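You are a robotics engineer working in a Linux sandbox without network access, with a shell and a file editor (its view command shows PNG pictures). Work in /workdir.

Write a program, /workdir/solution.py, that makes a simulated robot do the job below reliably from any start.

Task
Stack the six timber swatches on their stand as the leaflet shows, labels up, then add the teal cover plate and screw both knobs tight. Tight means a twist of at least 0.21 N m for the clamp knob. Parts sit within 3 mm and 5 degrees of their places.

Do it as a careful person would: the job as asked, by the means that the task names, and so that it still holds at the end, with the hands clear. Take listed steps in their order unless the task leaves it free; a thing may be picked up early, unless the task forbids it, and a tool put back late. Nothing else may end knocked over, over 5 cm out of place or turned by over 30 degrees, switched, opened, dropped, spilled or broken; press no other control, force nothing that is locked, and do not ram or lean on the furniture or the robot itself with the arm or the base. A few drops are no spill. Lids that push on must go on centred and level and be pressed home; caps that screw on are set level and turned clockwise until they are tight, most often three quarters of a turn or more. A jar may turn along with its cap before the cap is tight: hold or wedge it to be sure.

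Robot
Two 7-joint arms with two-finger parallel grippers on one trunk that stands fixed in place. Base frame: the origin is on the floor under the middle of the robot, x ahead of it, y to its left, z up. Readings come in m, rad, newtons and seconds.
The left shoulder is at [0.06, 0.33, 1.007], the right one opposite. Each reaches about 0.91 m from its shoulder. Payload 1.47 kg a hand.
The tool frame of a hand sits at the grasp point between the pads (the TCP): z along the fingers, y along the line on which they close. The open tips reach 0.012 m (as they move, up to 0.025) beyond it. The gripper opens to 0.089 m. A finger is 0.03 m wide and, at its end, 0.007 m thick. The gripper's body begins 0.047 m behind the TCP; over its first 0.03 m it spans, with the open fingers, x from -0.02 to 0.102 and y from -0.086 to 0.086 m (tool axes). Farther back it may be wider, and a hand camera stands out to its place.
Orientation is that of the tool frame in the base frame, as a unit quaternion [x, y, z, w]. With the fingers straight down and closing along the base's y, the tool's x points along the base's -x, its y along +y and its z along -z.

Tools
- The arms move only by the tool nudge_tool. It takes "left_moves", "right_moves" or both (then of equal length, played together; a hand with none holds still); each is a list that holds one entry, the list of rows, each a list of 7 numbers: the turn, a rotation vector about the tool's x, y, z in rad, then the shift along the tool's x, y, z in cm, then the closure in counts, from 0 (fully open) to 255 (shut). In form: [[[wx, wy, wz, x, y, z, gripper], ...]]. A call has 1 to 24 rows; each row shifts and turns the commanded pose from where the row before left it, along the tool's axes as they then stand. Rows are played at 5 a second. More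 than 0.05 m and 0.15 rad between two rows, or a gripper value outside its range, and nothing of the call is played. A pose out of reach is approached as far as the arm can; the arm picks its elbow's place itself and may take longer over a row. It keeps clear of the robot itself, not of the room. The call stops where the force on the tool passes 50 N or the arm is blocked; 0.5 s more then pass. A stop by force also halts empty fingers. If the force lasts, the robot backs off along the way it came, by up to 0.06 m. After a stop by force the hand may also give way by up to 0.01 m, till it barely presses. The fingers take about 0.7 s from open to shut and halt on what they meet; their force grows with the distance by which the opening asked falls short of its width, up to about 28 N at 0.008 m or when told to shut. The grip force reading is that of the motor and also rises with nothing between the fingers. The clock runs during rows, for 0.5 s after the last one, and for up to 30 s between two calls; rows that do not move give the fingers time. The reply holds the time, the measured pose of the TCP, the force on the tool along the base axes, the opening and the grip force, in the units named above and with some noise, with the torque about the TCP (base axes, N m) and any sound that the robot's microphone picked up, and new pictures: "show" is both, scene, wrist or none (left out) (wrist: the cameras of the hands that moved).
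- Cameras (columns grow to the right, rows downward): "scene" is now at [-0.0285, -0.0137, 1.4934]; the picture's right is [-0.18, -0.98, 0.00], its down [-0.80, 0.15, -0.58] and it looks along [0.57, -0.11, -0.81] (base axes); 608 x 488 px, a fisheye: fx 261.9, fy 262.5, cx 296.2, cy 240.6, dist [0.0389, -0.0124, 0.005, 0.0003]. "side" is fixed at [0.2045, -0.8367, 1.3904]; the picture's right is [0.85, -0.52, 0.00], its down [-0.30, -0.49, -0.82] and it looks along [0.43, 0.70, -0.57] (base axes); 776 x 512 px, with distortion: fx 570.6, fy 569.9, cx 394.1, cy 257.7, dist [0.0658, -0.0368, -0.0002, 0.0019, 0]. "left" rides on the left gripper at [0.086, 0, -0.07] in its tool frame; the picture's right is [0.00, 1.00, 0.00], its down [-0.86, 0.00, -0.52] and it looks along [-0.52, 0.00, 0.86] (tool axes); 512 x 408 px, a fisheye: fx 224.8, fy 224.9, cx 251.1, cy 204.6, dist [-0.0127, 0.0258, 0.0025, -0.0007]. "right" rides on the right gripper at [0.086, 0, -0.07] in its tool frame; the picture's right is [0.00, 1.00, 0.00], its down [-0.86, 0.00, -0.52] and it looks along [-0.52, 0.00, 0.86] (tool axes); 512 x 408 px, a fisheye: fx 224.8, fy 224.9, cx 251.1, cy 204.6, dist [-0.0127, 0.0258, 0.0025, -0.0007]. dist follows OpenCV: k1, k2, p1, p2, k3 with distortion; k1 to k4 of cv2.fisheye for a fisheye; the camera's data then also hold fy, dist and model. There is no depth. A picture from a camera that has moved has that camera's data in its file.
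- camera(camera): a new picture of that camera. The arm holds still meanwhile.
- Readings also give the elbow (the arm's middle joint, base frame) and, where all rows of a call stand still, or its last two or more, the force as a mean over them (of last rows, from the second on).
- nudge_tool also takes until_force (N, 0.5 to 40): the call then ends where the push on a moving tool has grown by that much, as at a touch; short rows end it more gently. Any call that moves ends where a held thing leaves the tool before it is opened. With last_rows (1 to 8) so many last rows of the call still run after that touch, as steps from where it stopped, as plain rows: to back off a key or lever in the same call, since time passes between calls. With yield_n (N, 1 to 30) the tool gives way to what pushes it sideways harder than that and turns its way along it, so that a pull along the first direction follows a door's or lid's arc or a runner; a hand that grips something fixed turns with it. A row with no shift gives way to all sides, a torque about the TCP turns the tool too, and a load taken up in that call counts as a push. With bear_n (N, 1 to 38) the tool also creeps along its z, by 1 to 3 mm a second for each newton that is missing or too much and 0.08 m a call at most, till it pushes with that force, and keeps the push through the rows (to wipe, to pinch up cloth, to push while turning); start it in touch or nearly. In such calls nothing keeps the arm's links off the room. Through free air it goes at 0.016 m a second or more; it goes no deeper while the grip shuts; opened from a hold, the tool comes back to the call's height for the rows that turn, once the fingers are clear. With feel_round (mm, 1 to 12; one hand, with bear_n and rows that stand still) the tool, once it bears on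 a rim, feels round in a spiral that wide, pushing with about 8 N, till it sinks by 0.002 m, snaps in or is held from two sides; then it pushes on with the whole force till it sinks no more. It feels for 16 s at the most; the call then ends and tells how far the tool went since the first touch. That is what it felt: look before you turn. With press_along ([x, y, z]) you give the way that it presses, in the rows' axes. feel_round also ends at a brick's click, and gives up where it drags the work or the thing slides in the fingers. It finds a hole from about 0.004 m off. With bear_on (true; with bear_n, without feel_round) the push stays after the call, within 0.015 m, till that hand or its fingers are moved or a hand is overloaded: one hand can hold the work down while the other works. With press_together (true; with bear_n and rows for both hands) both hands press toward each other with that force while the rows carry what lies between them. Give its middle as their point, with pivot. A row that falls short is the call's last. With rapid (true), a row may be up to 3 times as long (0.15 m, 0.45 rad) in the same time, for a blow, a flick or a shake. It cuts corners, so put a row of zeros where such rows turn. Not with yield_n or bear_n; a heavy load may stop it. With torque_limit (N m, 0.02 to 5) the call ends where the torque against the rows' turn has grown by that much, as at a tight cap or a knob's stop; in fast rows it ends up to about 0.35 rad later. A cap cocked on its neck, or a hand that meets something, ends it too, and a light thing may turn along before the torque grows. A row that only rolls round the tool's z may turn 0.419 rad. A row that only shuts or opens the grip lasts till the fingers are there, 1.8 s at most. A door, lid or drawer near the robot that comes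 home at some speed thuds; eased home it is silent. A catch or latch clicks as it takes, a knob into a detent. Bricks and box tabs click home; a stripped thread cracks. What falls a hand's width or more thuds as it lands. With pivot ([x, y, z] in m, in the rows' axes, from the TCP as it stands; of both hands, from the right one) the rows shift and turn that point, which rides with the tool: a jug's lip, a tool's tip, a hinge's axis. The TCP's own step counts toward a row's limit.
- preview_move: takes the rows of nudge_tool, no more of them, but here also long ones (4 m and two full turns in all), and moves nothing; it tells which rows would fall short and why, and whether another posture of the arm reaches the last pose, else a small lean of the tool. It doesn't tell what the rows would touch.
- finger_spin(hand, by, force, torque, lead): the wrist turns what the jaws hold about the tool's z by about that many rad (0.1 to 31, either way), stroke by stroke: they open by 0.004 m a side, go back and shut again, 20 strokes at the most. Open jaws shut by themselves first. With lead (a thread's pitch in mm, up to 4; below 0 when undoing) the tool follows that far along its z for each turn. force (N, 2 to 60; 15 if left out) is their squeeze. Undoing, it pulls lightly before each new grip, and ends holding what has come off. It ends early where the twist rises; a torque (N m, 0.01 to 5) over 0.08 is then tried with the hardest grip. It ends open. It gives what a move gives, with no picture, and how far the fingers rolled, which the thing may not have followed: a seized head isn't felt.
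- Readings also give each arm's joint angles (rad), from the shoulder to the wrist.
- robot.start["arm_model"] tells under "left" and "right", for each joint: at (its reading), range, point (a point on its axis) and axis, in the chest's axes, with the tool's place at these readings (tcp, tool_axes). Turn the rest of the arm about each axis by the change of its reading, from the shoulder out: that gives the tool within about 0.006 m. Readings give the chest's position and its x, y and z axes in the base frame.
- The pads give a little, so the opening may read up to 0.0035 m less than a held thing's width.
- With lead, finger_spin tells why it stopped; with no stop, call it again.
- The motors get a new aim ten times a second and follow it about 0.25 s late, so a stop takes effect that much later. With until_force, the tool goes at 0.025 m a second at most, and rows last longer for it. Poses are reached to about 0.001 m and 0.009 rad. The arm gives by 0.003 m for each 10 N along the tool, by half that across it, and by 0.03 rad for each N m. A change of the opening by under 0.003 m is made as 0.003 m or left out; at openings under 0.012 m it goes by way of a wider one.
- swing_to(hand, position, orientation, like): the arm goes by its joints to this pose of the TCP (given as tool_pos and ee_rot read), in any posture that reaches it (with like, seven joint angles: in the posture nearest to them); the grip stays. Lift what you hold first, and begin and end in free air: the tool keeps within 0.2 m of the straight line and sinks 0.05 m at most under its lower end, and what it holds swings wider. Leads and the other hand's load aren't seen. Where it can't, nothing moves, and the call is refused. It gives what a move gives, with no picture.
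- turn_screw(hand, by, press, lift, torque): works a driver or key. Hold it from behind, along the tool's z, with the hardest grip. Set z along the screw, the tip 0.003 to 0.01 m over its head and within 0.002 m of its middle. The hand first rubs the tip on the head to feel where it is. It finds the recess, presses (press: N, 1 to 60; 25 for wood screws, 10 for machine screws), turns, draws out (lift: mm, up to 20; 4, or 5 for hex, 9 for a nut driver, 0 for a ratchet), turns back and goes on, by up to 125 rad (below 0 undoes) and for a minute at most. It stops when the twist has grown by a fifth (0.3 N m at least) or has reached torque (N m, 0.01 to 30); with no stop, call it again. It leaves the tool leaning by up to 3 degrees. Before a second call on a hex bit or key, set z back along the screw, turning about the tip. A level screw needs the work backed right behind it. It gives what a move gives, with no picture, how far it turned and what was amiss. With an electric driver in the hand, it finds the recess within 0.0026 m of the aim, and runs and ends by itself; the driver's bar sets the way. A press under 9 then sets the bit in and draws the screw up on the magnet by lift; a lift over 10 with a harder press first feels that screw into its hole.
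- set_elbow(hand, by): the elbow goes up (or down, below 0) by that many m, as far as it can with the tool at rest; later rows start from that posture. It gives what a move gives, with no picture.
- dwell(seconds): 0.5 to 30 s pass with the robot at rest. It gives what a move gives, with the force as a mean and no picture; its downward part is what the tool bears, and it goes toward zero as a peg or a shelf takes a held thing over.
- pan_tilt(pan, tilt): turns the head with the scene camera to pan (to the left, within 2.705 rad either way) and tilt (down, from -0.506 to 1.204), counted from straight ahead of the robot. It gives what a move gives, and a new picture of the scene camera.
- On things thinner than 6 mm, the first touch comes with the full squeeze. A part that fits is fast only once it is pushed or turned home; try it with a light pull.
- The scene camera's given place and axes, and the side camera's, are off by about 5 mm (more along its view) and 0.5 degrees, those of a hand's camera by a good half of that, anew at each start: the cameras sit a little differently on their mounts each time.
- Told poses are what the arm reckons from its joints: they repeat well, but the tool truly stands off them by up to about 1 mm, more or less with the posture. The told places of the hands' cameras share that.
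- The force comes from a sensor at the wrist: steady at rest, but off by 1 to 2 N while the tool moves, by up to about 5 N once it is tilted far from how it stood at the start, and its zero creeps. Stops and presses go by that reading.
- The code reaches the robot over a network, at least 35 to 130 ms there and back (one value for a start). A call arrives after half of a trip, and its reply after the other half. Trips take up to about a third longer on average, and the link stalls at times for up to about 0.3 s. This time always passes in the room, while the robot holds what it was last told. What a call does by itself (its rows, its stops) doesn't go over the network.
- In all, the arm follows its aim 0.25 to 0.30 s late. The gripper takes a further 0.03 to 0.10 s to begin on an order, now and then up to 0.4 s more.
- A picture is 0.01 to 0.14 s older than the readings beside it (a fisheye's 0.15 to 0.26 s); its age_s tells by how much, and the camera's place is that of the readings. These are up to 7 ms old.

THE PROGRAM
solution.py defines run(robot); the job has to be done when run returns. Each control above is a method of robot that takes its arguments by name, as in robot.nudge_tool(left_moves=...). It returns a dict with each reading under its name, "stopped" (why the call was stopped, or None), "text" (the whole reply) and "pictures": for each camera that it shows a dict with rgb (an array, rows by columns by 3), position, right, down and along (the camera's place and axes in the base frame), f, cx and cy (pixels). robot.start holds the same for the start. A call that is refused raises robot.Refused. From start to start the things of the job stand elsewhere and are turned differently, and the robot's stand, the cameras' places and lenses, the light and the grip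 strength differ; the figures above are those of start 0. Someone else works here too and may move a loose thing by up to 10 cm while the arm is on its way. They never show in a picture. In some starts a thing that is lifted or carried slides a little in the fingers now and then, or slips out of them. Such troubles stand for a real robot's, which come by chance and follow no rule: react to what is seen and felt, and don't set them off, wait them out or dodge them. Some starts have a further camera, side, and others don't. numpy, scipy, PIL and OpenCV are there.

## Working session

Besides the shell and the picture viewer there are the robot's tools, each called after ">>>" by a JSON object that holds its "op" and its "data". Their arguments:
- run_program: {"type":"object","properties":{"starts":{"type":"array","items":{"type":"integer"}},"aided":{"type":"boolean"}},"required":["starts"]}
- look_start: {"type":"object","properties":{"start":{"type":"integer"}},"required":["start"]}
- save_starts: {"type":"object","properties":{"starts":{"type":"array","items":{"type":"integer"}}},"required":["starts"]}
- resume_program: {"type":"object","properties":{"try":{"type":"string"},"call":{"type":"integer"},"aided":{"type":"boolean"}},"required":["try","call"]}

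Start 0 reads:
time: 0.0
left_tool_pos: [0.3609, 0.1502, 1.0913]
left_ee_rot: [0.001, 1.0, 0.0, 0.0]
left_ft_force: [0.0, 0.0, 0.0]
left_ft_torque: [0.0, 0.0, 0.0]
left_finger_gap: 0.0888
left_finger_force: 0.1
left_joint angles: [1.073, -0.476, -0.405, 2.096, -0.182, 1.491, -2.419]
left_elbow: [0.0351, 0.4199, 1.2891]
right_tool_pos: [0.4262, -0.1808, 1.0305]
right_ee_rot: [0.001, 1.0, 0.0, 0.001]
right_ft_force: [0.0, 0.0, 0.0]
right_ft_torque: [0.0, 0.0, 0.0]
right_finger_gap: 0.0888
right_finger_force: 0.0
right_joint angles: [1.426, -0.469, -0.86, 2.133, -0.361, 1.342, -2.433]
right_elbow: [0.084, -0.437, 1.284]
chest position: [-0.0001, 0.0002, 1.0072]
chest axes: [[1.0, -0.0004, 0.0], [0.0004, 1.0, 0.0], [0.0, 0.0, 1.0]]
head pan, tilt: [-0.185, 0.951]
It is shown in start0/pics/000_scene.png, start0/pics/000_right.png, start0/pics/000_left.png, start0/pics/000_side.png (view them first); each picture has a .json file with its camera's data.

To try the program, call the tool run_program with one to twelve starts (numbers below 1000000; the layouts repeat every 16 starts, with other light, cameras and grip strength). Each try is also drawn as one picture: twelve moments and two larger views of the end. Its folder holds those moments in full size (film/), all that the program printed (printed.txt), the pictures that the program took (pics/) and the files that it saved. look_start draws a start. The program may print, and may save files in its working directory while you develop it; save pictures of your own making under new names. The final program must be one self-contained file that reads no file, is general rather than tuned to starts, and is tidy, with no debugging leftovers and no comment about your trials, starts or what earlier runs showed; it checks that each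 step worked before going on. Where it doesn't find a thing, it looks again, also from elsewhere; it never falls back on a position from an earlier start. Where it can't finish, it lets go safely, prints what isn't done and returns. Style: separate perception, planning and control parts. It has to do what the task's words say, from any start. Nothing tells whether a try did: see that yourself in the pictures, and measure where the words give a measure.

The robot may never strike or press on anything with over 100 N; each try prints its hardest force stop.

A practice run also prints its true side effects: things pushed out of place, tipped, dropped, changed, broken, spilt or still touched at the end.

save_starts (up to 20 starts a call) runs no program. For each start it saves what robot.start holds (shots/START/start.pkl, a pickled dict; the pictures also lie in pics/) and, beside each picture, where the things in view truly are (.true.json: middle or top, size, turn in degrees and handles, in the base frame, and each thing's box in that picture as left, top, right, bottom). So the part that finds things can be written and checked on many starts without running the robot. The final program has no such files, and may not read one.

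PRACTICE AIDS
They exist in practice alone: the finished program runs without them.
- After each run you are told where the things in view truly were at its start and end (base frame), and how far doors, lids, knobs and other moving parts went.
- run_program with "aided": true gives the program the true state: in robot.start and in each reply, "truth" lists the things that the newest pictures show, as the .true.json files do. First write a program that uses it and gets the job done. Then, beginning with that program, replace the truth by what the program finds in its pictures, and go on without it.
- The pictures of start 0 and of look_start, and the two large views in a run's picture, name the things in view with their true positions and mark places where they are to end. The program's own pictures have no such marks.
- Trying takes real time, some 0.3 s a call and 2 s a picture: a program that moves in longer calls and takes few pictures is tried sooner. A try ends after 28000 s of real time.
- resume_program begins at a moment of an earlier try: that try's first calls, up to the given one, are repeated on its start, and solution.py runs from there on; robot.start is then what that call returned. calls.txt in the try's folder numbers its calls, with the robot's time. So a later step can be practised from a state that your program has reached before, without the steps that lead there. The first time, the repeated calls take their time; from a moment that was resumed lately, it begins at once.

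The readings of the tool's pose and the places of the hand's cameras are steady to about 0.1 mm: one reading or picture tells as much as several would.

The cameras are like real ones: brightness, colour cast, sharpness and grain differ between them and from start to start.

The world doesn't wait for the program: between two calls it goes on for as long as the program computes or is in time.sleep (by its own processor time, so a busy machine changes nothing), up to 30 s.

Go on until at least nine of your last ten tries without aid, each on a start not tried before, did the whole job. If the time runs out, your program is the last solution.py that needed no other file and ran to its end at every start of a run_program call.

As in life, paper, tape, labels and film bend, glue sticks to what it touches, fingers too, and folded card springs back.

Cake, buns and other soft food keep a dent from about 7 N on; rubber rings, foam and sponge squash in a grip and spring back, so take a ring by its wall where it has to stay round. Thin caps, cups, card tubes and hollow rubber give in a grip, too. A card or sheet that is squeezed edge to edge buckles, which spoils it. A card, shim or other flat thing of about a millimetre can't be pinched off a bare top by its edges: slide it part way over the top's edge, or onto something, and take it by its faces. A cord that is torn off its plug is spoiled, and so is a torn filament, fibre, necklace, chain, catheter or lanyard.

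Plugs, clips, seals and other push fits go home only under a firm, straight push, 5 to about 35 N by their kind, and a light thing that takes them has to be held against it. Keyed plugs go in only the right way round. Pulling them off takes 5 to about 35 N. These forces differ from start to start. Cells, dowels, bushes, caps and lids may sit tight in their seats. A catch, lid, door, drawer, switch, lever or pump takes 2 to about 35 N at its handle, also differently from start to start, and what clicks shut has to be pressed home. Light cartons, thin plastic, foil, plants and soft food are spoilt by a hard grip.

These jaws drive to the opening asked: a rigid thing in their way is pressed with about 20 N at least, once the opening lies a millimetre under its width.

```bash
cd /workdir; ls -laR . | head -50; for f in start0/pics/*.json; do echo $f; cat $f; echo; done; nproc; python3 -V
```

```text
.:
total 16
drwxr-xr-x  4 agent agent 4096 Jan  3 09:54 .
drwxr-xr-x 22 root  root  4096 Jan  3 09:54 ..
drwxr-xr-x  2 agent agent 4096 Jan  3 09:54 pics
drwxr-xr-x  3 agent agent 4096 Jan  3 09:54 start0

./pics:
total 8
drwxr-xr-x 2 agent agent 4096 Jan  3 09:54 .
drwxr-xr-x 4 agent agent 4096 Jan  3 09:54 ..

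./start0:
total 12
drwxr-xr-x 3 agent agent 4096 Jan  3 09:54 .
drwxr-xr-x 4 agent agent 4096 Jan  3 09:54 ..
drwxr-xr-x 2 agent agent 4096 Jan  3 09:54 pics

./start0/pics:
total 1636
drwxr-xr-x 2 agent agent   4096 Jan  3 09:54 .
drwxr-xr-x 3 agent agent   4096 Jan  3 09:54 ..
-rw-r--r-- 1 agent agent    274 Jan  1  1970 000_left.json
-rw-r--r-- 1 agent agent 306308 Jan  1  1970 000_left.png
-rw-r--r-- 1 agent agent    274 Jan  1  1970 000_right.json
-rw-r--r-- 1 agent agent 306731 Jan  1  1970 000_right.png
-rw-r--r-- 1 agent agent    276 Jan  1  1970 000_scene.json
-rw-r--r-- 1 agent agent 428677 Jan  1  1970 000_scene.png
-rw-r--r-- 1 agent agent    278 Jan  1  1970 000_side.json
-rw-r--r-- 1 agent agent 604323 Jan  1  1970 000_side.png
start0/pics/000_left.json
{"position": [0.2746, 0.1515, 1.1608], "right": [0.0027, 1.0, -0.0002], "down": [0.8557, -0.0022, 0.5173], "along": [0.5173, -0.0016, -0.8557], "f": 224.8, "cx": 251.1, "cy": 204.6, "fy": 224.9, "dist": [-0.0127, 0.0258, 0.0025, -0.0007], "model": "fisheye", "age_s": 0.224}
start0/pics/000_right.json
{"position": [0.3416, -0.1806, 1.099], "right": [0.0022, 1.0, -0.0003], "down": [0.8553, -0.0017, 0.5182], "along": [0.5182, -0.0013, -0.8553], "f": 224.8, "cx": 251.1, "cy": 204.6, "fy": 224.9, "dist": [-0.0127, 0.0258, 0.0025, -0.0007], "model": "fisheye", "age_s": 0.221}
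start0/pics/000_scene.json
{"position": [-0.0285, -0.0137, 1.4934], "right": [-0.1848, -0.9828, 0.0], "down": [-0.7997, 0.1504, -0.5813], "along": [0.5713, -0.1074, -0.8137], "f": 261.9, "cx": 296.2, "cy": 240.6, "fy": 262.5, "dist": [0.0389, -0.0124, 0.005, 0.0003], "model": "fisheye", "age_s": 0.226}
start0/pics/000_side.json
{"position": [0.2045, -0.8367, 1.3904], "right": [0.8522, -0.5233, 0.0], "down": [-0.3005, -0.4893, -0.8187], "along": [0.4284, 0.6977, -0.5742], "f": 570.6, "cx": 394.1, "cy": 257.7, "fy": 569.9, "dist": [0.0658, -0.0368, -0.0002, 0.0019, 0], "model": "radial", "age_s": 0.053}
2
Python 3.13.15
```

View /workdir/start0/pics/000_scene.png

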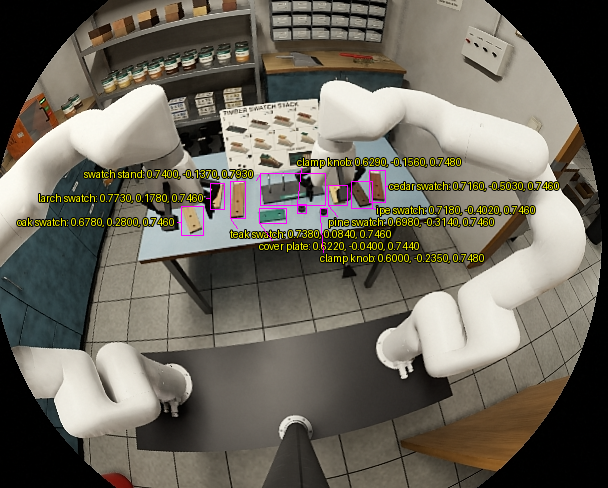

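View /workdir/start0/pics/000_right.png

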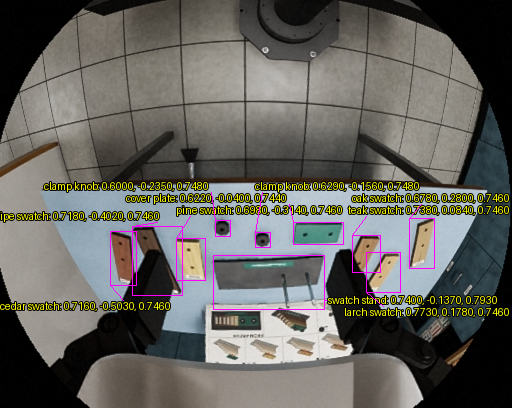

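View /workdir/start0/pics/000_left.png

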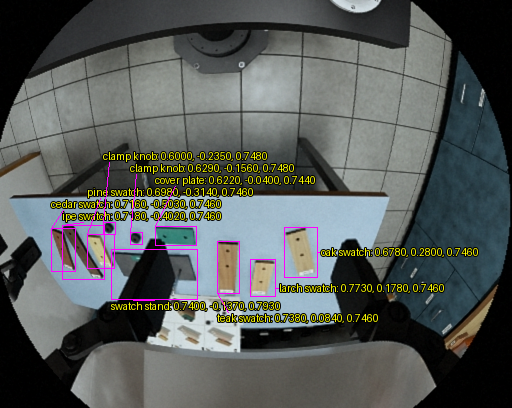

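View /workdir/start0/pics/000_side.png

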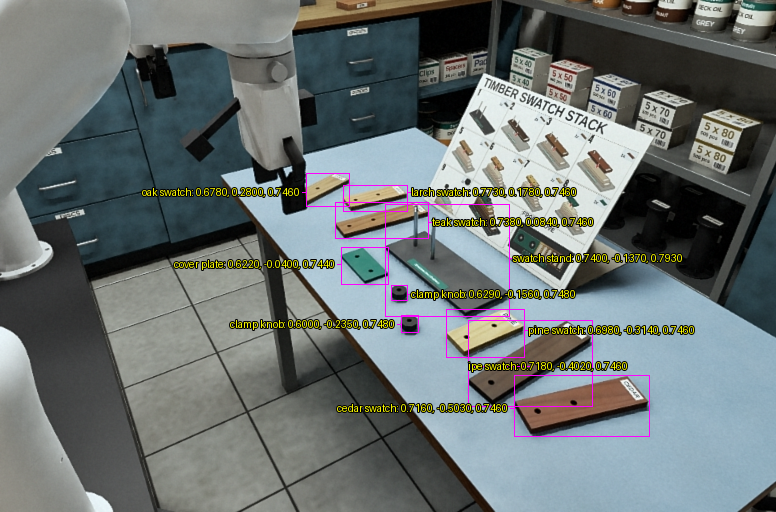

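>>> {"op": "save_starts", "data": {"starts": [0,1,2,3,4,5,6,7,8,9,10,11,12,13,14,15]}}

```text
shots/0: start.pkl, pics/000_scene.true.json, pics/000_right.true.json, pics/000_left.true.json, pics/000_side.true.json
shots/1: start.pkl, pics/000_scene.true.json, pics/000_right.true.json, pics/000_left.true.json, pics/000_side.true.json
shots/2: start.pkl, pics/000_scene.true.json, pics/000_right.true.json, pics/000_left.true.json, pics/000_side.true.json
shots/3: start.pkl, pics/000_scene.true.json, pics/000_right.true.json, pics/000_left.true.json, pics/000_side.true.json
shots/4: start.pkl, pics/000_scene.true.json, pics/000_right.true.json, pics/000_left.true.json, pics/000_side.true.json
shots/5: start.pkl, pics/000_scene.true.json, pics/000_right.true.json, pics/000_left.true.json, pics/000_side.true.json
shots/6: start.pkl, pics/000_scene.true.json, pics/000_right.true.json, pics/000_left.true.json, pics/000_side.true.json
shots/7: start.pkl, pics/000_scene.true.json, pics/000_right.true.json, pics/000_left.true.json, pics/000_side.true.json
shots/8: start.pkl, pics/000_scene.true.json, pics/000_right.true.json, pics/000_left.true.json, pics/000_side.true.json
shots/9: start.pkl, pics/000_scene.true.json, pics/000_right.true.json, pics/000_left.true.json, pics/000_side.true.json
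shots/10: start.pkl, pics/000_scene.true.json, pics/000_right.true.json, pics/000_left.true.json, pics/000_side.true.json
shots/11: start.pkl, pics/000_scene.true.json, pics/000_right.true.json, pics/000_left.true.json, pics/000_side.true.json
shots/12: start.pkl, pics/000_scene.true.json, pics/000_right.true.json, pics/000_left.true.json, pics/000_side.true.json
shots/13: start.pkl, pics/000_scene.true.json, pics/000_right.true.json, pics/000_left.true.json, pics/000_side.true.json
shots/14: start.pkl, pics/000_scene.true.json, pics/000_right.true.json, pics/000_left.true.json, pics/000_side.true.json
shots/15: start.pkl, pics/000_scene.true.json, pics/000_right.true.json, pics/000_left.true.json, pics/000_side.true.json
```

```bash
cd /workdir; ls -R shots/0 shots/1; cat shots/0/pics/000_side.true.json; echo; python3 -c "
import pickle
s=pickle.load(open('shots/0/start.pkl','rb'))
for k,v in s.items():
    if k=='pictures':
        for c,p in v.items(): print(c,{a:(b if a!='rgb' else b.shape) for a,b in p.items()})
    else: print(k,':',v)
"; pip list 2>/dev/null
```

```text
shots/0:
pics
start.pkl

shots/0/pics:
000_left.json
000_left.png
000_left.true.json
000_right.json
000_right.png
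000_right.true.json
000_scene.json
000_scene.png
000_scene.true.json
000_side.json
000_side.png
000_side.true.json

shots/1:
pics
start.pkl

shots/1/pics:
000_left.json
000_left.png
000_left.true.json
000_right.json
000_right.png
000_right.true.json
000_scene.json
000_scene.png
000_scene.true.json
000_side.json
000_side.png
000_side.true.json
{"time_s": 0.0, "things": [{"name": "swatch stand", "centre": [0.74, -0.137, 0.793], "size": [0.25, 0.1, 0.106], "yaw": -88.0, "tilt": 0, "foot_top_z": [0.74, 0.846], "box": [385, 204, 509, 316]}, {"name": "ipe swatch", "centre": [0.718, -0.402, 0.746], "size": [0.22, 0.05, 0.012], "yaw": 5.0, "tilt": 0, "foot_top_z": [0.74, 0.752], "box": [468, 320, 592, 406]}, {"name": "teak swatch", "centre": [0.738, 0.084, 0.746], "size": [0.2, 0.05, 0.012], "yaw": -5.0, "tilt": 0, "foot_top_z": [0.74, 0.752], "box": [335, 202, 428, 238]}, {"name": "cedar swatch", "centre": [0.716, -0.503, 0.746], "size": [0.18, 0.05, 0.012], "yaw": -16.0, "tilt": 0, "foot_top_z": [0.74, 0.752], "box": [514, 375, 649, 436]}, {"name": "oak swatch", "centre": [0.678, 0.28, 0.746], "size": [0.16, 0.05, 0.012], "yaw": 19.0, "tilt": 0, "foot_top_z": [0.74, 0.752], "box": [306, 173, 349, 206]}, {"name": "larch swatch", "centre": [0.773, 0.178, 0.746], "size": [0.14, 0.05, 0.012], "yaw": -6.0, "tilt": 0, "foot_top_z": [0.74, 0.752], "box": [343, 185, 407, 211]}, {"name": "pine swatch", "centre": [0.698, -0.314, 0.746], "size": [0.12, 0.05, 0.012], "yaw": -2.0, "tilt": 0, "foot_top_z": [0.74, 0.752], "box": [446, 309, 524, 357]}, {"name": "cover plate", "centre": [0.622, -0.04, 0.744], "size": [0.1, 0.05, 0.008], "yaw": -91.0, "tilt": 0, "foot_top_z": [0.74, 0.748], "box": [341, 247, 388, 284]}, {"name": "clamp knob", "centre": [0.629, -0.156, 0.748], "size": [0.03, 0.029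, 0.017], "yaw": -95.0, "tilt": 0, "foot_top_z": [0.74, 0.757], "box": [391, 285, 407, 300]}, {"name": "clamp knob", "centre": [0.6, -0.235, 0.748], "size": [0.03, 0.029, 0.017], "yaw": -107.0, "tilt": 0, "foot_top_z": [0.74, 0.757], "box": [401, 315, 418, 332]}]}
stopped : None
text : time: 0.0
left_tool_pos: [0.3609, 0.1502, 1.0913]
left_ee_rot: [0.001, 1.0, 0.0, 0.0]
left_ft_force: [0.0, 0.0, 0.0]
left_ft_torque: [0.0, 0.0, 0.0]
left_finger_gap: 0.0888
left_finger_force: 0.1
left_joint angles: [1.073, -0.476, -0.405, 2.096, -0.182, 1.491, -2.419]
left_elbow: [0.0351, 0.4199, 1.2891]
right_tool_pos: [0.4262, -0.1808, 1.0305]
right_ee_rot: [0.001, 1.0, 0.0, 0.001]
right_ft_force: [0.0, 0.0, 0.0]
right_ft_torque: [0.0, 0.0, 0.0]
right_finger_gap: 0.0888
right_finger_force: 0.0
right_joint angles: [1.426, -0.469, -0.86, 2.133, -0.361, 1.342, -2.433]
right_elbow: [0.084, -0.437, 1.284]
chest position: [-0.0001, 0.0002, 1.0072]
chest axes: [[1.0, -0.0004, 0.0], [0.0004, 1.0, 0.0], [0.0, 0.0, 1.0]]
head pan, tilt: [-0.185, 0.951]
time : 0.0
left_tool_pos : [0.3609, 0.1502, 1.0913]
left_ee_rot : [0.001, 1.0, 0.0, 0.0]
left_ft_force : [0.0, 0.0, 0.0]
left_ft_torque : [0.0, 0.0, 0.0]
left_finger_gap : 0.0888
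left_finger_force : 0.1
left_joint angles : [1.073, -0.476, -0.405, 2.096, -0.182, 1.491, -2.419]
left_elbow : [0.0351, 0.4199, 1.2891]
right_tool_pos : [0.4262, -0.1808, 1.0305]
right_ee_rot : [0.001, 1.0, 0.0, 0.001]
right_ft_force : [0.0, 0.0, 0.0]
right_ft_torque : [0.0, 0.0, 0.0]
right_finger_gap : 0.0888
right_finger_force : 0.0
right_joint angles : [1.426, -0.469, -0.86, 2.133, -0.361, 1.342, -2.433]
right_elbow : [0.084, -0.437, 1.284]
chest position : [-0.0001, 0.0002, 1.0072]
chest axes : [[1.0, -0.0004, 0.0], [0.0004, 1.0, 0.0], [0.0, 0.0, 1.0]]
head pan, tilt : [-0.185, 0.951]
scene {'position': array([-0.0285, -0.0137,  1.4934]), 'right': array([-0.1848, -0.9828,  0.    ]), 'down': array([-0.7997,  0.1504, -0.5813]), 'along': array([ 0.5713, -0.1074, -0.8137]), 'f': 261.9, 'cx': 296.2, 'cy': 240.6, 'fy': 262.5, 'dist': array([ 0.0389, -0.0124,  0.005 ,  0.0003]), 'model': 'fisheye', 'age_s': 0.226, 'rgb': (488, 608, 3)}
right {'position': array([ 0.3416, -0.1806,  1.099 ]), 'right': array([ 2.2e-03,  1.0e+00, -3.0e-04]), 'down': array([ 0.8553, -0.0017,  0.5182]), 'along': array([ 0.5182, -0.0013, -0.8553]), 'f': 224.8, 'cx': 251.1, 'cy': 204.6, 'fy': 224.9, 'dist': array([-0.0127,  0.0258,  0.0025, -0.0007]), 'model': 'fisheye', 'age_s': 0.221, 'rgb': (408, 512, 3)}
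left {'position': array([0.2746, 0.1515, 1.1608]), 'right': array([ 2.7e-03,  1.0e+00, -2.0e-04]), 'down': array([ 0.8557, -0.0022,  0.5173]), 'along': array([ 0.5173, -0.0016, -0.8557]), 'f': 224.8, 'cx': 251.1, 'cy': 204.6, 'fy': 224.9, 'dist': array([-0.0127,  0.0258,  0.0025, -0.0007]), 'model': 'fisheye', 'age_s': 0.224, 'rgb': (408, 512, 3)}
side {'position': array([ 0.2045, -0.8367,  1.3904]), 'right': array([ 0.8522, -0.5233,  0.    ]), 'down': array([-0.3005, -0.4893, -0.8187]), 'along': array([ 0.4284,  0.6977, -0.5742]), 'f': 570.6, 'cx': 394.1, 'cy': 257.7, 'fy': 569.9, 'dist': array([ 0.0658, -0.0368, -0.0002,  0.0019,  0.    ]), 'model': 'radial', 'age_s': 0.053, 'rgb': (512, 776, 3)}
arm_model : {'left': {'at': [1.07285, -0.47682, -0.40509, 2.09562, -0.18221, 1.49069, -2.41972], 'range': [[-3.05433, 3.05433], [-2.02458, 2.05949], [-3.05433, 3.05433], [-0.05236, 3.15905], [-3.05433, 3.05433], [-1.65806, 3.10669], [-3.05433, 3.05433]], 'point': [[0.06, 0.33, 0.0], [0.06, 0.33, 0.0], [-0.0042, 0.4481, 0.2603], [0.0344, 0.4204, 0.2825], [0.3042, 0.2008, 0.331], [0.3042, 0.2008, 0.331], [0.3611, 0.1505, 0.234]], 'axis': [[0.0, 0.0, -1.0], [0.8786, 0.4776, 0.0], [0.2192, -0.4032, -0.8885], [0.6402, 0.7466, -0.1809], [-0.747, 0.66, 0.0801], [0.6621, 0.7494, -0.0002], [0.0002, 0.0, 1.0]], 'slides': [False, False, False, False, False, False, False], 'tcp': [0.3611, 0.1505, 0.0842], 'tool_axes': [[-1.0, 0.0018, 0.0002], [0.0018, 1.0, 0.0], [-0.0002, 0.0, -1.0]]}, 'right': {'at': [1.42558, -0.47002, -0.85992, 2.13314, -0.36076, 1.34286, -2.43281], 'range': [[-3.05433, 3.05433], [-2.02458, 2.05949], [-3.05433, 3.05433], [-0.05236, 3.15905], [-3.05433, 3.05433], [-1.65806, 3.10669], [-3.05433, 3.05433]], 'point': [[0.06, -0.33, 0.0], [0.06, -0.33, 0.0], [0.0408, -0.4613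, 0.2612], [0.0846, -0.4369, 0.2767], [0.3684, -0.2301, 0.2702], [0.3684, -0.2301, 0.2702], [0.4262, -0.1807, 0.1733]], 'axis': [[0.0, 0.0, 1.0], [-0.9895, 0.1447, 0.0], [-0.0655, -0.4482, 0.8915], [-0.5479, 0.7629, 0.3433], [0.7405, 0.6332, -0.2254], [-0.65, 0.7599, -0.0006], [0.0009, -0.0001, -1.0]], 'slides': [False, False, False, False, False, False, False], 'tcp': [0.4264, -0.1807, 0.0235], 'tool_axes': [[-1.0, 0.0012, -0.0009], [0.0012, 1.0, -0.0001], [0.0009, -0.0001, -1.0]]}}
```

```bash
cd /workdir; python3 -c "
import pickle,json,glob,numpy as np
import cv2,scipy; print(cv2.__version__, scipy.__version__, np.__version__)
for i in range(16):
    s=pickle.load(open(f'shots/{i}/start.pkl','rb'))
    print('---',i,list(s['pictures']),s['left_tool_pos'],s['right_tool_pos'],s['chest position'],s['head pan, tilt'], s['chest axes'][0])
    th={}
    for f in glob.glob(f'shots/{i}/pics/*.true.json'):
        for t in json.load(open(f))['things']:
            th[(t['name'],tuple(t['centre']))]=t
    for k in sorted(th): t=th[k]; print('   ',t['name'],t['centre'],t['size'],t['yaw'],t['tilt'],t['foot_top_z'],{a:b for a,b in t.items() if a not in('name','centre','size','yaw','tilt','foot_top_z','box')})
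"
python3 -c "
import cv2,numpy as np
ims=[cv2.resize(cv2.imread(f'/workdir/shots/{i}/pics/000_side.png'),(776,512)) for i in range(16)]
for k in range(4):
    cv2.imwrite(f'/tmp/side{k}.png',np.vstack([np.hstack(ims[4*k:4*k+2]),np.hstack(ims[4*k+2:4*k+4])]))
"
```

```text
4.12.0 1.16.1 2.3.5
--- 0 ['scene', 'right', 'left', 'side'] [0.3609, 0.1502, 1.0913] [0.4262, -0.1808, 1.0305] [-0.0001, 0.0002, 1.0072] [-0.185, 0.951] [1.0, -0.0004, 0.0]
    cedar swatch [0.716, -0.503, 0.746] [0.18, 0.05, 0.012] -16.0 0 [0.74, 0.752] {}
    clamp knob [0.6, -0.235, 0.748] [0.03, 0.029, 0.017] -107.0 0 [0.74, 0.757] {}
    clamp knob [0.629, -0.156, 0.748] [0.03, 0.029, 0.017] -95.0 0 [0.74, 0.757] {}
    cover plate [0.622, -0.04, 0.744] [0.1, 0.05, 0.008] -91.0 0 [0.74, 0.748] {}
    ipe swatch [0.718, -0.402, 0.746] [0.22, 0.05, 0.012] 5.0 0 [0.74, 0.752] {}
    larch swatch [0.773, 0.178, 0.746] [0.14, 0.05, 0.012] -6.0 0 [0.74, 0.752] {}
    oak swatch [0.678, 0.28, 0.746] [0.16, 0.05, 0.012] 19.0 0 [0.74, 0.752] {}
    pine swatch [0.698, -0.314, 0.746] [0.12, 0.05, 0.012] -2.0 0 [0.74, 0.752] {}
    swatch stand [0.74, -0.137, 0.793] [0.25, 0.1, 0.106] -88.0 0 [0.74, 0.846] {}
    teak swatch [0.738, 0.084, 0.746] [0.2, 0.05, 0.012] -5.0 0 [0.74, 0.752] {}
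--- 1 ['scene', 'right', 'left', 'side'] [0.4264, 0.1784, 1.0223] [0.4133, -0.2091, 1.0931] [-0.0, -0.0, 1.007] [-0.145, 0.862] [1.0, -0.0004, 0.0]
    cedar swatch [0.74, -0.507, 0.746] [0.18, 0.05, 0.012] -6.0 0 [0.74, 0.752] {}
    clamp knob [0.619, -0.139, 0.748] [0.03, 0.029, 0.017] -99.0 0 [0.74, 0.757] {}
    clamp knob [0.64, -0.211, 0.748] [0.03, 0.029, 0.017] -65.0 0 [0.74, 0.757] {}
    cover plate [0.583, -0.053, 0.744] [0.1, 0.05, 0.008] -86.0 0 [0.74, 0.748] {}
    ipe swatch [0.761, -0.411, 0.746] [0.22, 0.05, 0.012] 1.0 0 [0.74, 0.752] {}
    larch swatch [0.777, 0.181, 0.746] [0.14, 0.05, 0.012] -3.0 0 [0.74, 0.752] {}
    oak swatch [0.658, 0.287, 0.746] [0.16, 0.05, 0.012] -8.0 0 [0.74, 0.752] {}
    pine swatch [0.642, -0.305, 0.746] [0.12, 0.05, 0.012] 4.0 0 [0.74, 0.752] {}
    swatch stand [0.734, -0.115, 0.793] [0.25, 0.1, 0.106] -88.0 0 [0.74, 0.846] {}
    teak swatch [0.647, 0.1, 0.746] [0.2, 0.05, 0.012] 2.0 0 [0.74, 0.752] {}
--- 2 ['scene', 'right', 'left', 'side'] [0.3673, 0.1359, 1.0795] [0.4271, -0.179, 1.0635] [0.0002, 0.0001, 1.007] [-0.152, 0.801] [1.0, -0.0004, 0.0]
    cedar swatch [0.649, -0.518, 0.746] [0.18, 0.05, 0.012] 6.0 0 [0.74, 0.752] {}
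    clamp knob [0.61, -0.235, 0.748] [0.03, 0.029, 0.017] -92.0 0 [0.74, 0.757] {}
    clamp knob [0.647, -0.153, 0.748] [0.03, 0.029, 0.017] -78.0 0 [0.74, 0.757] {}
    cover plate [0.581, -0.054, 0.744] [0.1, 0.05, 0.008] -91.0 0 [0.74, 0.748] {}
    ipe swatch [0.753, -0.405, 0.746] [0.22, 0.05, 0.012] -2.0 0 [0.74, 0.752] {}
    larch swatch [0.741, 0.183, 0.746] [0.14, 0.05, 0.012] 7.0 0 [0.74, 0.752] {}
    oak swatch [0.752, 0.295, 0.746] [0.16, 0.05, 0.012] -26.0 0 [0.74, 0.752] {}
    pine swatch [0.678, -0.313, 0.746] [0.12, 0.05, 0.012] 7.0 0 [0.74, 0.752] {}
    swatch stand [0.776, -0.113, 0.793] [0.25, 0.1, 0.106] -75.0 0 [0.74, 0.846] {}
    teak swatch [0.666, 0.093, 0.746] [0.2, 0.05, 0.012] 5.0 0 [0.74, 0.752] {}
--- 3 ['scene', 'right', 'left', 'side'] [0.4323, 0.1662, 1.0383] [0.4206, -0.1938, 1.0345] [-0.0, -0.0002, 1.0071] [-0.12, 0.756] [1.0, -0.0004, 0.0]
    cedar swatch [0.742, -0.528, 0.746] [0.18, 0.05, 0.012] 1.0 0 [0.74, 0.752] {}
    clamp knob [0.549, -0.114, 0.748] [0.03, 0.029, 0.017] -99.0 0 [0.74, 0.757] {}
    clamp knob [0.652, -0.162, 0.748] [0.03, 0.029, 0.017] -58.0 0 [0.74, 0.757] {}
    cover plate [0.611, -0.016, 0.744] [0.1, 0.05, 0.008] -78.0 0 [0.74, 0.748] {}
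    ipe swatch [0.753, -0.4, 0.746] [0.22, 0.05, 0.012] -1.0 0 [0.74, 0.752] {}
    larch swatch [0.73, 0.18, 0.746] [0.14, 0.05, 0.012] -7.0 0 [0.74, 0.752] {}
    oak swatch [0.635, 0.283, 0.746] [0.16, 0.05, 0.012] 23.0 0 [0.74, 0.752] {}
    pine swatch [0.73, -0.29, 0.746] [0.12, 0.05, 0.012] 29.0 0 [0.74, 0.752] {}
    swatch stand [0.751, -0.092, 0.793] [0.25, 0.1, 0.106] -92.0 0 [0.74, 0.846] {}
    teak swatch [0.718, 0.084, 0.746] [0.2, 0.05, 0.012] -2.0 0 [0.74, 0.752] {}
--- 4 ['scene', 'right', 'left', 'side'] [0.3624, 0.1484, 1.1067] [0.3901, -0.2492, 1.098] [-0.0, -0.0001, 1.0071] [0.209, 1.061] [1.0, -0.0004, 0.0]
    cedar swatch [0.713, -0.526, 0.746] [0.18, 0.05, 0.012] -17.0 0 [0.74, 0.752] {}
    clamp knob [0.63, -0.148, 0.748] [0.03, 0.029, 0.017] -86.0 0 [0.74, 0.757] {}
    clamp knob [0.642, -0.221, 0.748] [0.03, 0.029, 0.017] -118.0 0 [0.74, 0.757] {}
    cover plate [0.631, -0.048, 0.744] [0.1, 0.05, 0.008] -95.0 0 [0.74, 0.748] {}
    ipe swatch [0.768, -0.408, 0.746] [0.22, 0.05, 0.012] 1.0 0 [0.74, 0.752] {}
    larch swatch [0.68, 0.197, 0.746] [0.14, 0.05, 0.012] 6.0 0 [0.74, 0.752] {}
    oak swatch [0.698, 0.296, 0.746] [0.16, 0.05, 0.012] 8.0 0 [0.74, 0.752] {}
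    pine swatch [0.661, -0.31, 0.746] [0.12, 0.05, 0.012] -9.0 0 [0.74, 0.752] {}
    swatch stand [0.772, -0.126, 0.793] [0.25, 0.1, 0.106] -110.0 0 [0.74, 0.846] {}
    teak swatch [0.71, 0.081, 0.746] [0.2, 0.05, 0.012] 11.0 0 [0.74, 0.752] {}
--- 5 ['scene', 'right', 'left', 'side'] [0.3784, 0.0984, 1.1228] [0.3469, -0.1816, 1.1291] [0.0001, -0.0, 1.007] [0.166, 0.789] [1.0, -0.0004, 0.0]
    cedar swatch [0.724, -0.468, 0.746] [0.18, 0.05, 0.012] -1.0 0 [0.74, 0.752] {}
    clamp knob [0.653, -0.212, 0.748] [0.03, 0.029, 0.017] -112.0 0 [0.74, 0.757] {}
    clamp knob [0.672, -0.15, 0.748] [0.03, 0.029, 0.017] -91.0 0 [0.74, 0.757] {}
    cover plate [0.602, -0.057, 0.744] [0.1, 0.05, 0.008] -94.0 0 [0.74, 0.748] {}
    ipe swatch [0.689, -0.385, 0.746] [0.22, 0.05, 0.012] 2.0 0 [0.74, 0.752] {}
    larch swatch [0.749, 0.165, 0.746] [0.14, 0.05, 0.012] 11.0 0 [0.74, 0.752] {}
    oak swatch [0.654, 0.279, 0.746] [0.16, 0.05, 0.012] 11.0 0 [0.74, 0.752] {}
    pine swatch [0.733, -0.31, 0.746] [0.12, 0.05, 0.012] 1.0 0 [0.74, 0.752] {}
    swatch stand [0.785, -0.134, 0.793] [0.25, 0.1, 0.106] -104.0 0 [0.74, 0.846] {}
    teak swatch [0.716, 0.069, 0.746] [0.2, 0.05, 0.012] 9.0 0 [0.74, 0.752] {}
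--- 6 ['scene', 'right', 'left', 'side'] [0.3728, 0.1217, 1.1115] [0.3976, -0.2365, 1.0948] [-0.0003, -0.0001, 1.007] [-0.187, 0.984] [1.0, -0.0004, 0.0]
    cedar swatch [0.747, -0.519, 0.746] [0.18, 0.05, 0.012] 12.0 0 [0.74, 0.752] {}
    clamp knob [0.604, -0.161, 0.748] [0.03, 0.029, 0.017] -102.0 0 [0.74, 0.757] {}
    clamp knob [0.651, -0.228, 0.748] [0.03, 0.029, 0.017] -97.0 0 [0.74, 0.757] {}
    cover plate [0.62, -0.013, 0.744] [0.1, 0.05, 0.008] -82.0 0 [0.74, 0.748] {}
    ipe swatch [0.712, -0.395, 0.746] [0.22, 0.05, 0.012] 5.0 0 [0.74, 0.752] {}
    larch swatch [0.654, 0.183, 0.746] [0.14, 0.05, 0.012] -3.0 0 [0.74, 0.752] {}
    oak swatch [0.728, 0.28, 0.746] [0.16, 0.05, 0.012] 12.0 0 [0.74, 0.752] {}
    pine swatch [0.661, -0.302, 0.746] [0.12, 0.05, 0.012] 9.0 0 [0.74, 0.752] {}
    swatch stand [0.765, -0.106, 0.793] [0.25, 0.1, 0.106] -81.0 0 [0.74, 0.846] {}
    teak swatch [0.652, 0.094, 0.746] [0.2, 0.05, 0.012] 2.0 0 [0.74, 0.752] {}
--- 7 ['scene', 'right', 'left', 'side'] [0.3621, 0.1486, 1.0841] [0.4105, -0.2137, 1.0851] [-0.0, 0.0, 1.0069] [0.068, 0.89] [1.0, -0.0004, 0.0]
    cedar swatch [0.706, -0.517, 0.746] [0.18, 0.05, 0.012] -9.0 0 [0.74, 0.752] {}
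    clamp knob [0.56, -0.157, 0.748] [0.03, 0.029, 0.017] -118.0 0 [0.74, 0.757] {}
    clamp knob [0.62, -0.174, 0.748] [0.03, 0.029, 0.017] -93.0 0 [0.74, 0.757] {}
    cover plate [0.6, -0.041, 0.744] [0.1, 0.05, 0.008] -115.0 0 [0.74, 0.748] {}
    ipe swatch [0.718, -0.406, 0.746] [0.22, 0.05, 0.012] -1.0 0 [0.74, 0.752] {}
    larch swatch [0.679, 0.181, 0.746] [0.14, 0.05, 0.012] 4.0 0 [0.74, 0.752] {}
    oak swatch [0.678, 0.266, 0.746] [0.16, 0.05, 0.012] 9.0 0 [0.74, 0.752] {}
    pine swatch [0.673, -0.314, 0.746] [0.12, 0.05, 0.012] -1.0 0 [0.74, 0.752] {}
    swatch stand [0.759, -0.101, 0.793] [0.25, 0.1, 0.106] -82.0 0 [0.74, 0.846] {}
    teak swatch [0.714, 0.08, 0.746] [0.2, 0.05, 0.012] 2.0 0 [0.74, 0.752] {}
--- 8 ['scene', 'right', 'left', 'side'] [0.4594, 0.6574, 1.0695] [0.3647, -0.1433, 1.0967] [-0.0, 0.0001, 1.0071] [-0.262, 0.836] [1.0, -0.0004, 0.0]
    cedar swatch [0.633, -0.494, 0.746] [0.18, 0.05, 0.012] -3.0 0 [0.74, 0.752] {}
    clamp knob [0.565, -0.201, 0.748] [0.03, 0.029, 0.017] -99.0 0 [0.74, 0.757] {}
    clamp knob [0.604, -0.137, 0.748] [0.03, 0.029, 0.017] -118.0 0 [0.74, 0.757] {}
    cover plate [0.605, -0.045, 0.744] [0.1, 0.05, 0.008] -83.0 0 [0.74, 0.748] {}
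    ipe swatch [0.72, -0.383, 0.746] [0.22, 0.05, 0.012] -1.0 0 [0.74, 0.752] {}
    larch swatch [0.729, 0.175, 0.746] [0.14, 0.05, 0.012] -2.0 0 [0.74, 0.752] {}
    oak swatch [0.783, 0.277, 0.746] [0.16, 0.05, 0.012] 8.0 0 [0.74, 0.752] {}
    pine swatch [0.644, -0.295, 0.746] [0.12, 0.05, 0.012] -1.0 0 [0.74, 0.752] {}
    swatch stand [0.733, -0.104, 0.793] [0.25, 0.1, 0.106] -90.0 0 [0.74, 0.846] {}
    teak swatch [0.67, 0.096, 0.746] [0.2, 0.05, 0.012] -7.0 0 [0.74, 0.752] {}
--- 9 ['scene', 'right', 'left', 'side'] [0.4325, 0.1653, 1.03] [0.3298, -0.6254, 1.0244] [0.0001, -0.0001, 1.007] [-0.171, 0.845] [1.0, -0.0004, 0.0]
    cedar swatch [0.682, -0.508, 0.746] [0.18, 0.05, 0.012] 17.0 0 [0.74, 0.752] {}
    clamp knob [0.59, -0.16, 0.748] [0.03, 0.029, 0.017] -112.0 0 [0.74, 0.757] {}
    clamp knob [0.622, -0.228, 0.748] [0.03, 0.029, 0.017] -78.0 0 [0.74, 0.757] {}
    cover plate [0.59, -0.053, 0.744] [0.1, 0.05, 0.008] -88.0 0 [0.74, 0.748] {}
    ipe swatch [0.723, -0.397, 0.746] [0.22, 0.05, 0.012] -5.0 0 [0.74, 0.752] {}
    larch swatch [0.738, 0.18, 0.746] [0.14, 0.05, 0.012] 0.0 0 [0.74, 0.752] {}
    oak swatch [0.769, 0.288, 0.746] [0.16, 0.05, 0.012] 33.0 0 [0.74, 0.752] {}
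    pine swatch [0.739, -0.311, 0.746] [0.12, 0.05, 0.012] -1.0 0 [0.74, 0.752] {}
    swatch stand [0.748, -0.13, 0.793] [0.25, 0.1, 0.106] -82.0 0 [0.74, 0.846] {}
    teak swatch [0.67, 0.093, 0.746] [0.2, 0.05, 0.012] 8.0 0 [0.74, 0.752] {}
--- 10 ['scene', 'right', 'left', 'side'] [0.3651, 0.1413, 1.105] [0.4048, -0.2244, 1.0919] [0.0, 0.0001, 1.007] [-0.168, 0.991] [1.0, -0.0004, 0.0]
    cedar swatch [0.816, -0.518, 0.746] [0.18, 0.05, 0.012] -16.0 0 [0.74, 0.752] {}
    clamp knob [0.571, -0.216, 0.748] [0.03, 0.029, 0.017] -75.0 0 [0.74, 0.757] {}
    clamp knob [0.644, -0.153, 0.748] [0.03, 0.029, 0.017] -103.0 0 [0.74, 0.757] {}
    cover plate [0.59, -0.065, 0.744] [0.1, 0.05, 0.008] -103.0 0 [0.74, 0.748] {}
    ipe swatch [0.675, -0.4, 0.746] [0.22, 0.05, 0.012] -6.0 0 [0.74, 0.752] {}
    larch swatch [0.688, 0.158, 0.746] [0.14, 0.05, 0.012] -2.0 0 [0.74, 0.752] {}
    oak swatch [0.698, 0.282, 0.746] [0.16, 0.05, 0.012] -30.0 0 [0.74, 0.752] {}
    pine swatch [0.641, -0.307, 0.746] [0.12, 0.05, 0.012] 5.0 0 [0.74, 0.752] {}
    swatch stand [0.735, -0.116, 0.793] [0.25, 0.1, 0.106] -93.0 0 [0.74, 0.846] {}
    teak swatch [0.696, 0.076, 0.746] [0.2, 0.05, 0.012] 4.0 0 [0.74, 0.752] {}
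--- 11 ['scene', 'right', 'left', 'side'] [0.378, 0.101, 1.1025] [0.3295, -0.6275, 1.0414] [0.0002, -0.0001, 1.0069] [-0.014, 0.78] [1.0, -0.0004, 0.0]
    cedar swatch [0.709, -0.488, 0.746] [0.18, 0.05, 0.012] 4.0 0 [0.74, 0.752] {}
    clamp knob [0.603, -0.156, 0.748] [0.03, 0.029, 0.017] -91.0 0 [0.74, 0.757] {}
    clamp knob [0.652, -0.231, 0.748] [0.03, 0.029, 0.017] -62.0 0 [0.74, 0.757] {}
    cover plate [0.677, -0.062, 0.744] [0.1, 0.05, 0.008] -84.0 0 [0.74, 0.748] {}
    ipe swatch [0.745, -0.395, 0.746] [0.22, 0.05, 0.012] 1.0 0 [0.74, 0.752] {}
    larch swatch [0.666, 0.175, 0.746] [0.14, 0.05, 0.012] 6.0 0 [0.74, 0.752] {}
    oak swatch [0.752, 0.282, 0.746] [0.16, 0.05, 0.012] 19.0 0 [0.74, 0.752] {}
    pine swatch [0.725, -0.315, 0.746] [0.12, 0.05, 0.012] 3.0 0 [0.74, 0.752] {}
    swatch stand [0.787, -0.127, 0.793] [0.25, 0.1, 0.106] -88.0 0 [0.74, 0.846] {}
    teak swatch [0.722, 0.065, 0.746] [0.2, 0.05, 0.012] 2.0 0 [0.74, 0.752] {}
--- 12 ['scene', 'right', 'left', 'side'] [0.4593, 0.6575, 1.0634] [0.4127, -0.2103, 1.0763] [-0.0001, -0.0, 1.0071] [0.028, 0.991] [1.0, -0.0004, 0.0]
    cedar swatch [0.745, -0.524, 0.746] [0.18, 0.05, 0.012] -28.0 0 [0.74, 0.752] {}
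    clamp knob [0.618, -0.209, 0.748] [0.03, 0.029, 0.017] -103.0 0 [0.74, 0.757] {}
    clamp knob [0.65, -0.148, 0.748] [0.03, 0.029, 0.017] -87.0 0 [0.74, 0.757] {}
    cover plate [0.602, -0.018, 0.744] [0.1, 0.05, 0.008] -99.0 0 [0.74, 0.748] {}
    ipe swatch [0.667, -0.406, 0.746] [0.22, 0.05, 0.012] 4.0 0 [0.74, 0.752] {}
    larch swatch [0.687, 0.186, 0.746] [0.14, 0.05, 0.012] 9.0 0 [0.74, 0.752] {}
    oak swatch [0.723, 0.287, 0.746] [0.16, 0.05, 0.012] -18.0 0 [0.74, 0.752] {}
    pine swatch [0.731, -0.311, 0.746] [0.12, 0.05, 0.012] 21.0 0 [0.74, 0.752] {}
    swatch stand [0.756, -0.101, 0.793] [0.25, 0.1, 0.106] -79.0 0 [0.74, 0.846] {}
    teak swatch [0.66, 0.102, 0.746] [0.2, 0.05, 0.012] 0.0 0 [0.74, 0.752] {}
--- 13 ['scene', 'right', 'left', 'side'] [0.4444, 0.1287, 1.0492] [0.4326, -0.2531, 1.0555] [-0.0001, -0.0001, 1.007] [-0.014, 0.923] [1.0, -0.0004, 0.0]
    cedar swatch [0.664, -0.513, 0.746] [0.18, 0.05, 0.012] -3.0 0 [0.74, 0.752] {}
    clamp knob [0.603, -0.139, 0.748] [0.03, 0.029, 0.017] -68.0 0 [0.74, 0.757] {}
    clamp knob [0.606, -0.232, 0.748] [0.03, 0.029, 0.017] -56.0 0 [0.74, 0.757] {}
    cover plate [0.621, -0.049, 0.744] [0.1, 0.05, 0.008] -82.0 0 [0.74, 0.748] {}
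    ipe swatch [0.712, -0.381, 0.746] [0.22, 0.05, 0.012] -2.0 0 [0.74, 0.752] {}
    larch swatch [0.732, 0.18, 0.746] [0.14, 0.05, 0.012] 4.0 0 [0.74, 0.752] {}
    oak swatch [0.678, 0.274, 0.746] [0.16, 0.05, 0.012] 12.0 0 [0.74, 0.752] {}
    pine swatch [0.733, -0.31, 0.746] [0.12, 0.05, 0.012] 1.0 0 [0.74, 0.752] {}
    swatch stand [0.768, -0.136, 0.793] [0.25, 0.1, 0.106] -80.0 0 [0.74, 0.846] {}
    teak swatch [0.662, 0.095, 0.746] [0.2, 0.05, 0.012] -7.0 0 [0.74, 0.752] {}
--- 14 ['scene', 'right', 'left', 'side'] [0.3782, 0.1043, 1.1275] [0.4056, -0.2229, 1.0766] [-0.0, 0.0001, 1.0069] [0.044, 0.838] [1.0, -0.0004, 0.0]
    cedar swatch [0.747, -0.496, 0.746] [0.18, 0.05, 0.012] 3.0 0 [0.74, 0.752] {}
    clamp knob [0.572, -0.223, 0.748] [0.03, 0.029, 0.017] -67.0 0 [0.74, 0.757] {}
    clamp knob [0.604, -0.146, 0.748] [0.03, 0.029, 0.017] -110.0 0 [0.74, 0.757] {}
    cover plate [0.589, -0.027, 0.744] [0.1, 0.05, 0.008] -104.0 0 [0.74, 0.748] {}
    ipe swatch [0.666, -0.404, 0.746] [0.22, 0.05, 0.012] 5.0 0 [0.74, 0.752] {}
    larch swatch [0.625, 0.159, 0.746] [0.14, 0.05, 0.012] -7.0 0 [0.74, 0.752] {}
    oak swatch [0.677, 0.288, 0.746] [0.16, 0.05, 0.012] 25.0 0 [0.74, 0.752] {}
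    pine swatch [0.614, -0.304, 0.746] [0.12, 0.05, 0.012] -15.0 0 [0.74, 0.752] {}
    swatch stand [0.787, -0.105, 0.793] [0.25, 0.1, 0.106] -89.0 0 [0.74, 0.846] {}
    teak swatch [0.664, 0.081, 0.746] [0.2, 0.05, 0.012] 0.0 0 [0.74, 0.752] {}
--- 15 ['scene', 'right', 'left', 'side'] [0.4421, 0.1374, 1.0328] [0.3321, -0.6235, 1.1072] [-0.0, 0.0001, 1.0071] [0.356, 0.913] [1.0, 0.0, 0.0]
    cedar swatch [0.747, -0.53, 0.746] [0.18, 0.05, 0.012] 0.0 0 [0.74, 0.752] {}
    clamp knob [0.642, -0.13, 0.748] [0.03, 0.029, 0.017] -62.0 0 [0.74, 0.757] {}
    clamp knob [0.648, -0.215, 0.748] [0.03, 0.029, 0.017] -78.0 0 [0.74, 0.757] {}
    cover plate [0.572, -0.108, 0.744] [0.1, 0.05, 0.008] -88.0 0 [0.74, 0.748] {}
    ipe swatch [0.666, -0.398, 0.746] [0.22, 0.05, 0.012] -7.0 0 [0.74, 0.752] {}
    larch swatch [0.653, 0.163, 0.746] [0.14, 0.05, 0.012] 0.0 0 [0.74, 0.752] {}
    oak swatch [0.708, 0.29, 0.746] [0.16, 0.05, 0.012] -3.0 0 [0.74, 0.752] {}
    pine swatch [0.711, -0.297, 0.746] [0.12, 0.05, 0.012] -1.0 0 [0.74, 0.752] {}
    swatch stand [0.761, -0.127, 0.793] [0.25, 0.1, 0.106] -96.0 0 [0.74, 0.846] {}
    teak swatch [0.68, 0.085, 0.746] [0.2, 0.05, 0.012] -6.0 0 [0.74, 0.752] {}
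```

View /tmp/side0.png

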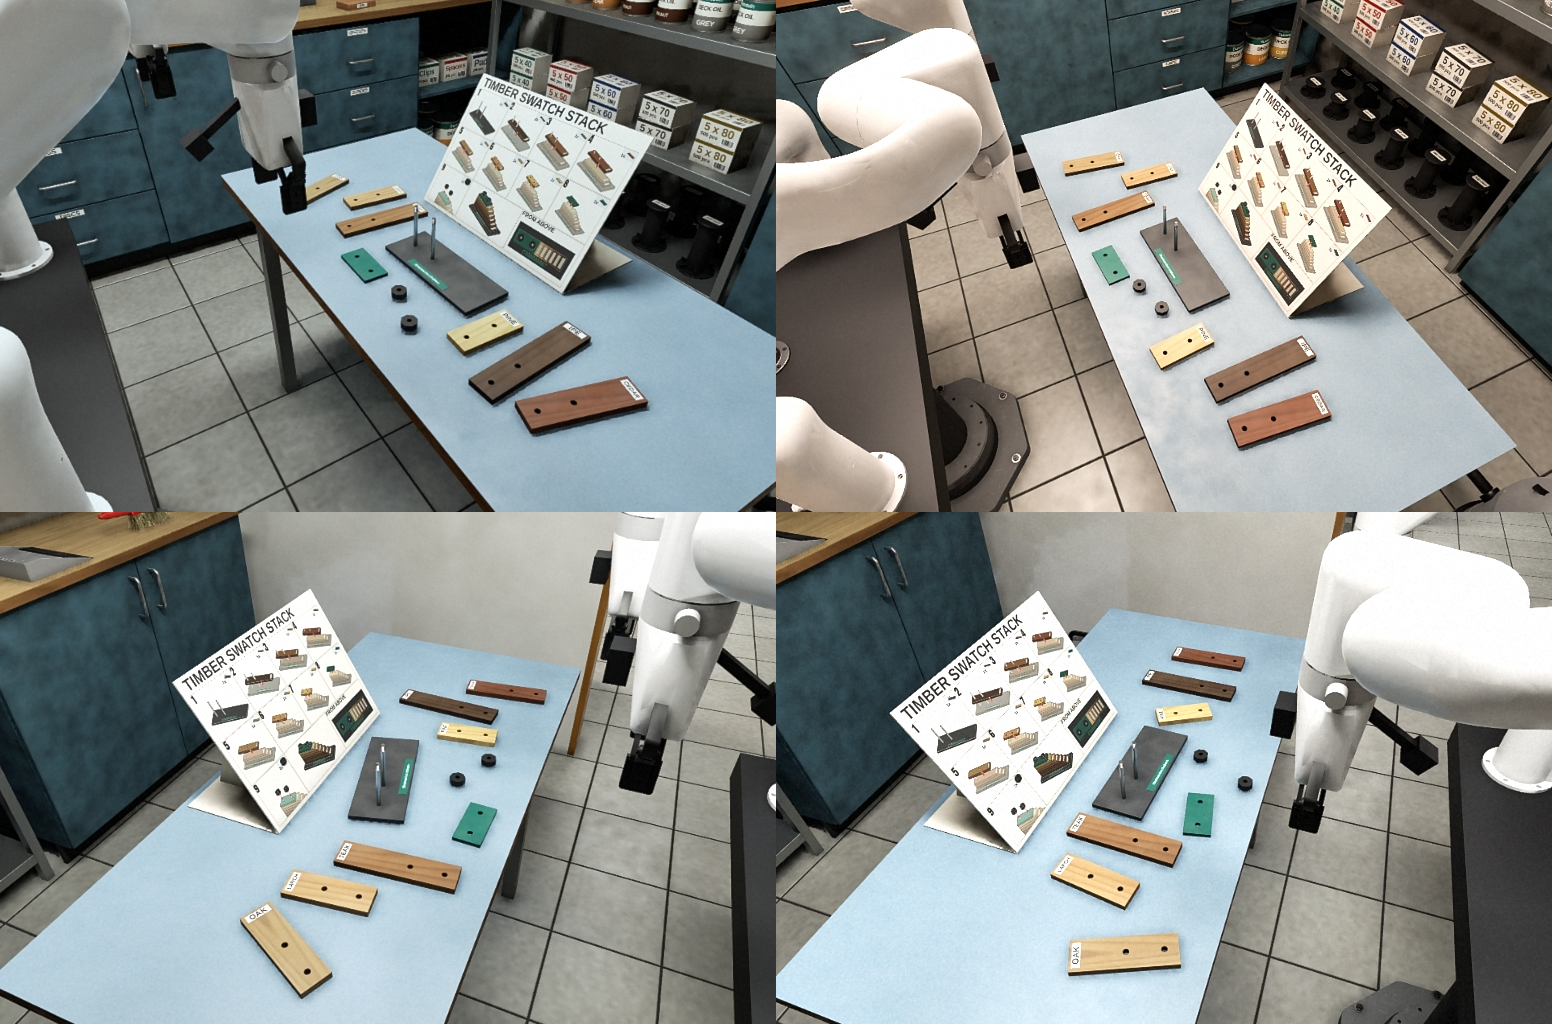

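```bash
cd /workdir; python3 -c "
import cv2,numpy as np
im=cv2.imread('shots/0/pics/000_side.png')
cv2.imwrite('/tmp/a.png',cv2.resize(im[60:440,290:680],None,fx=3.4,fy=3.4,interpolation=cv2.INTER_CUBIC))
"
```

```text
(no output)
```

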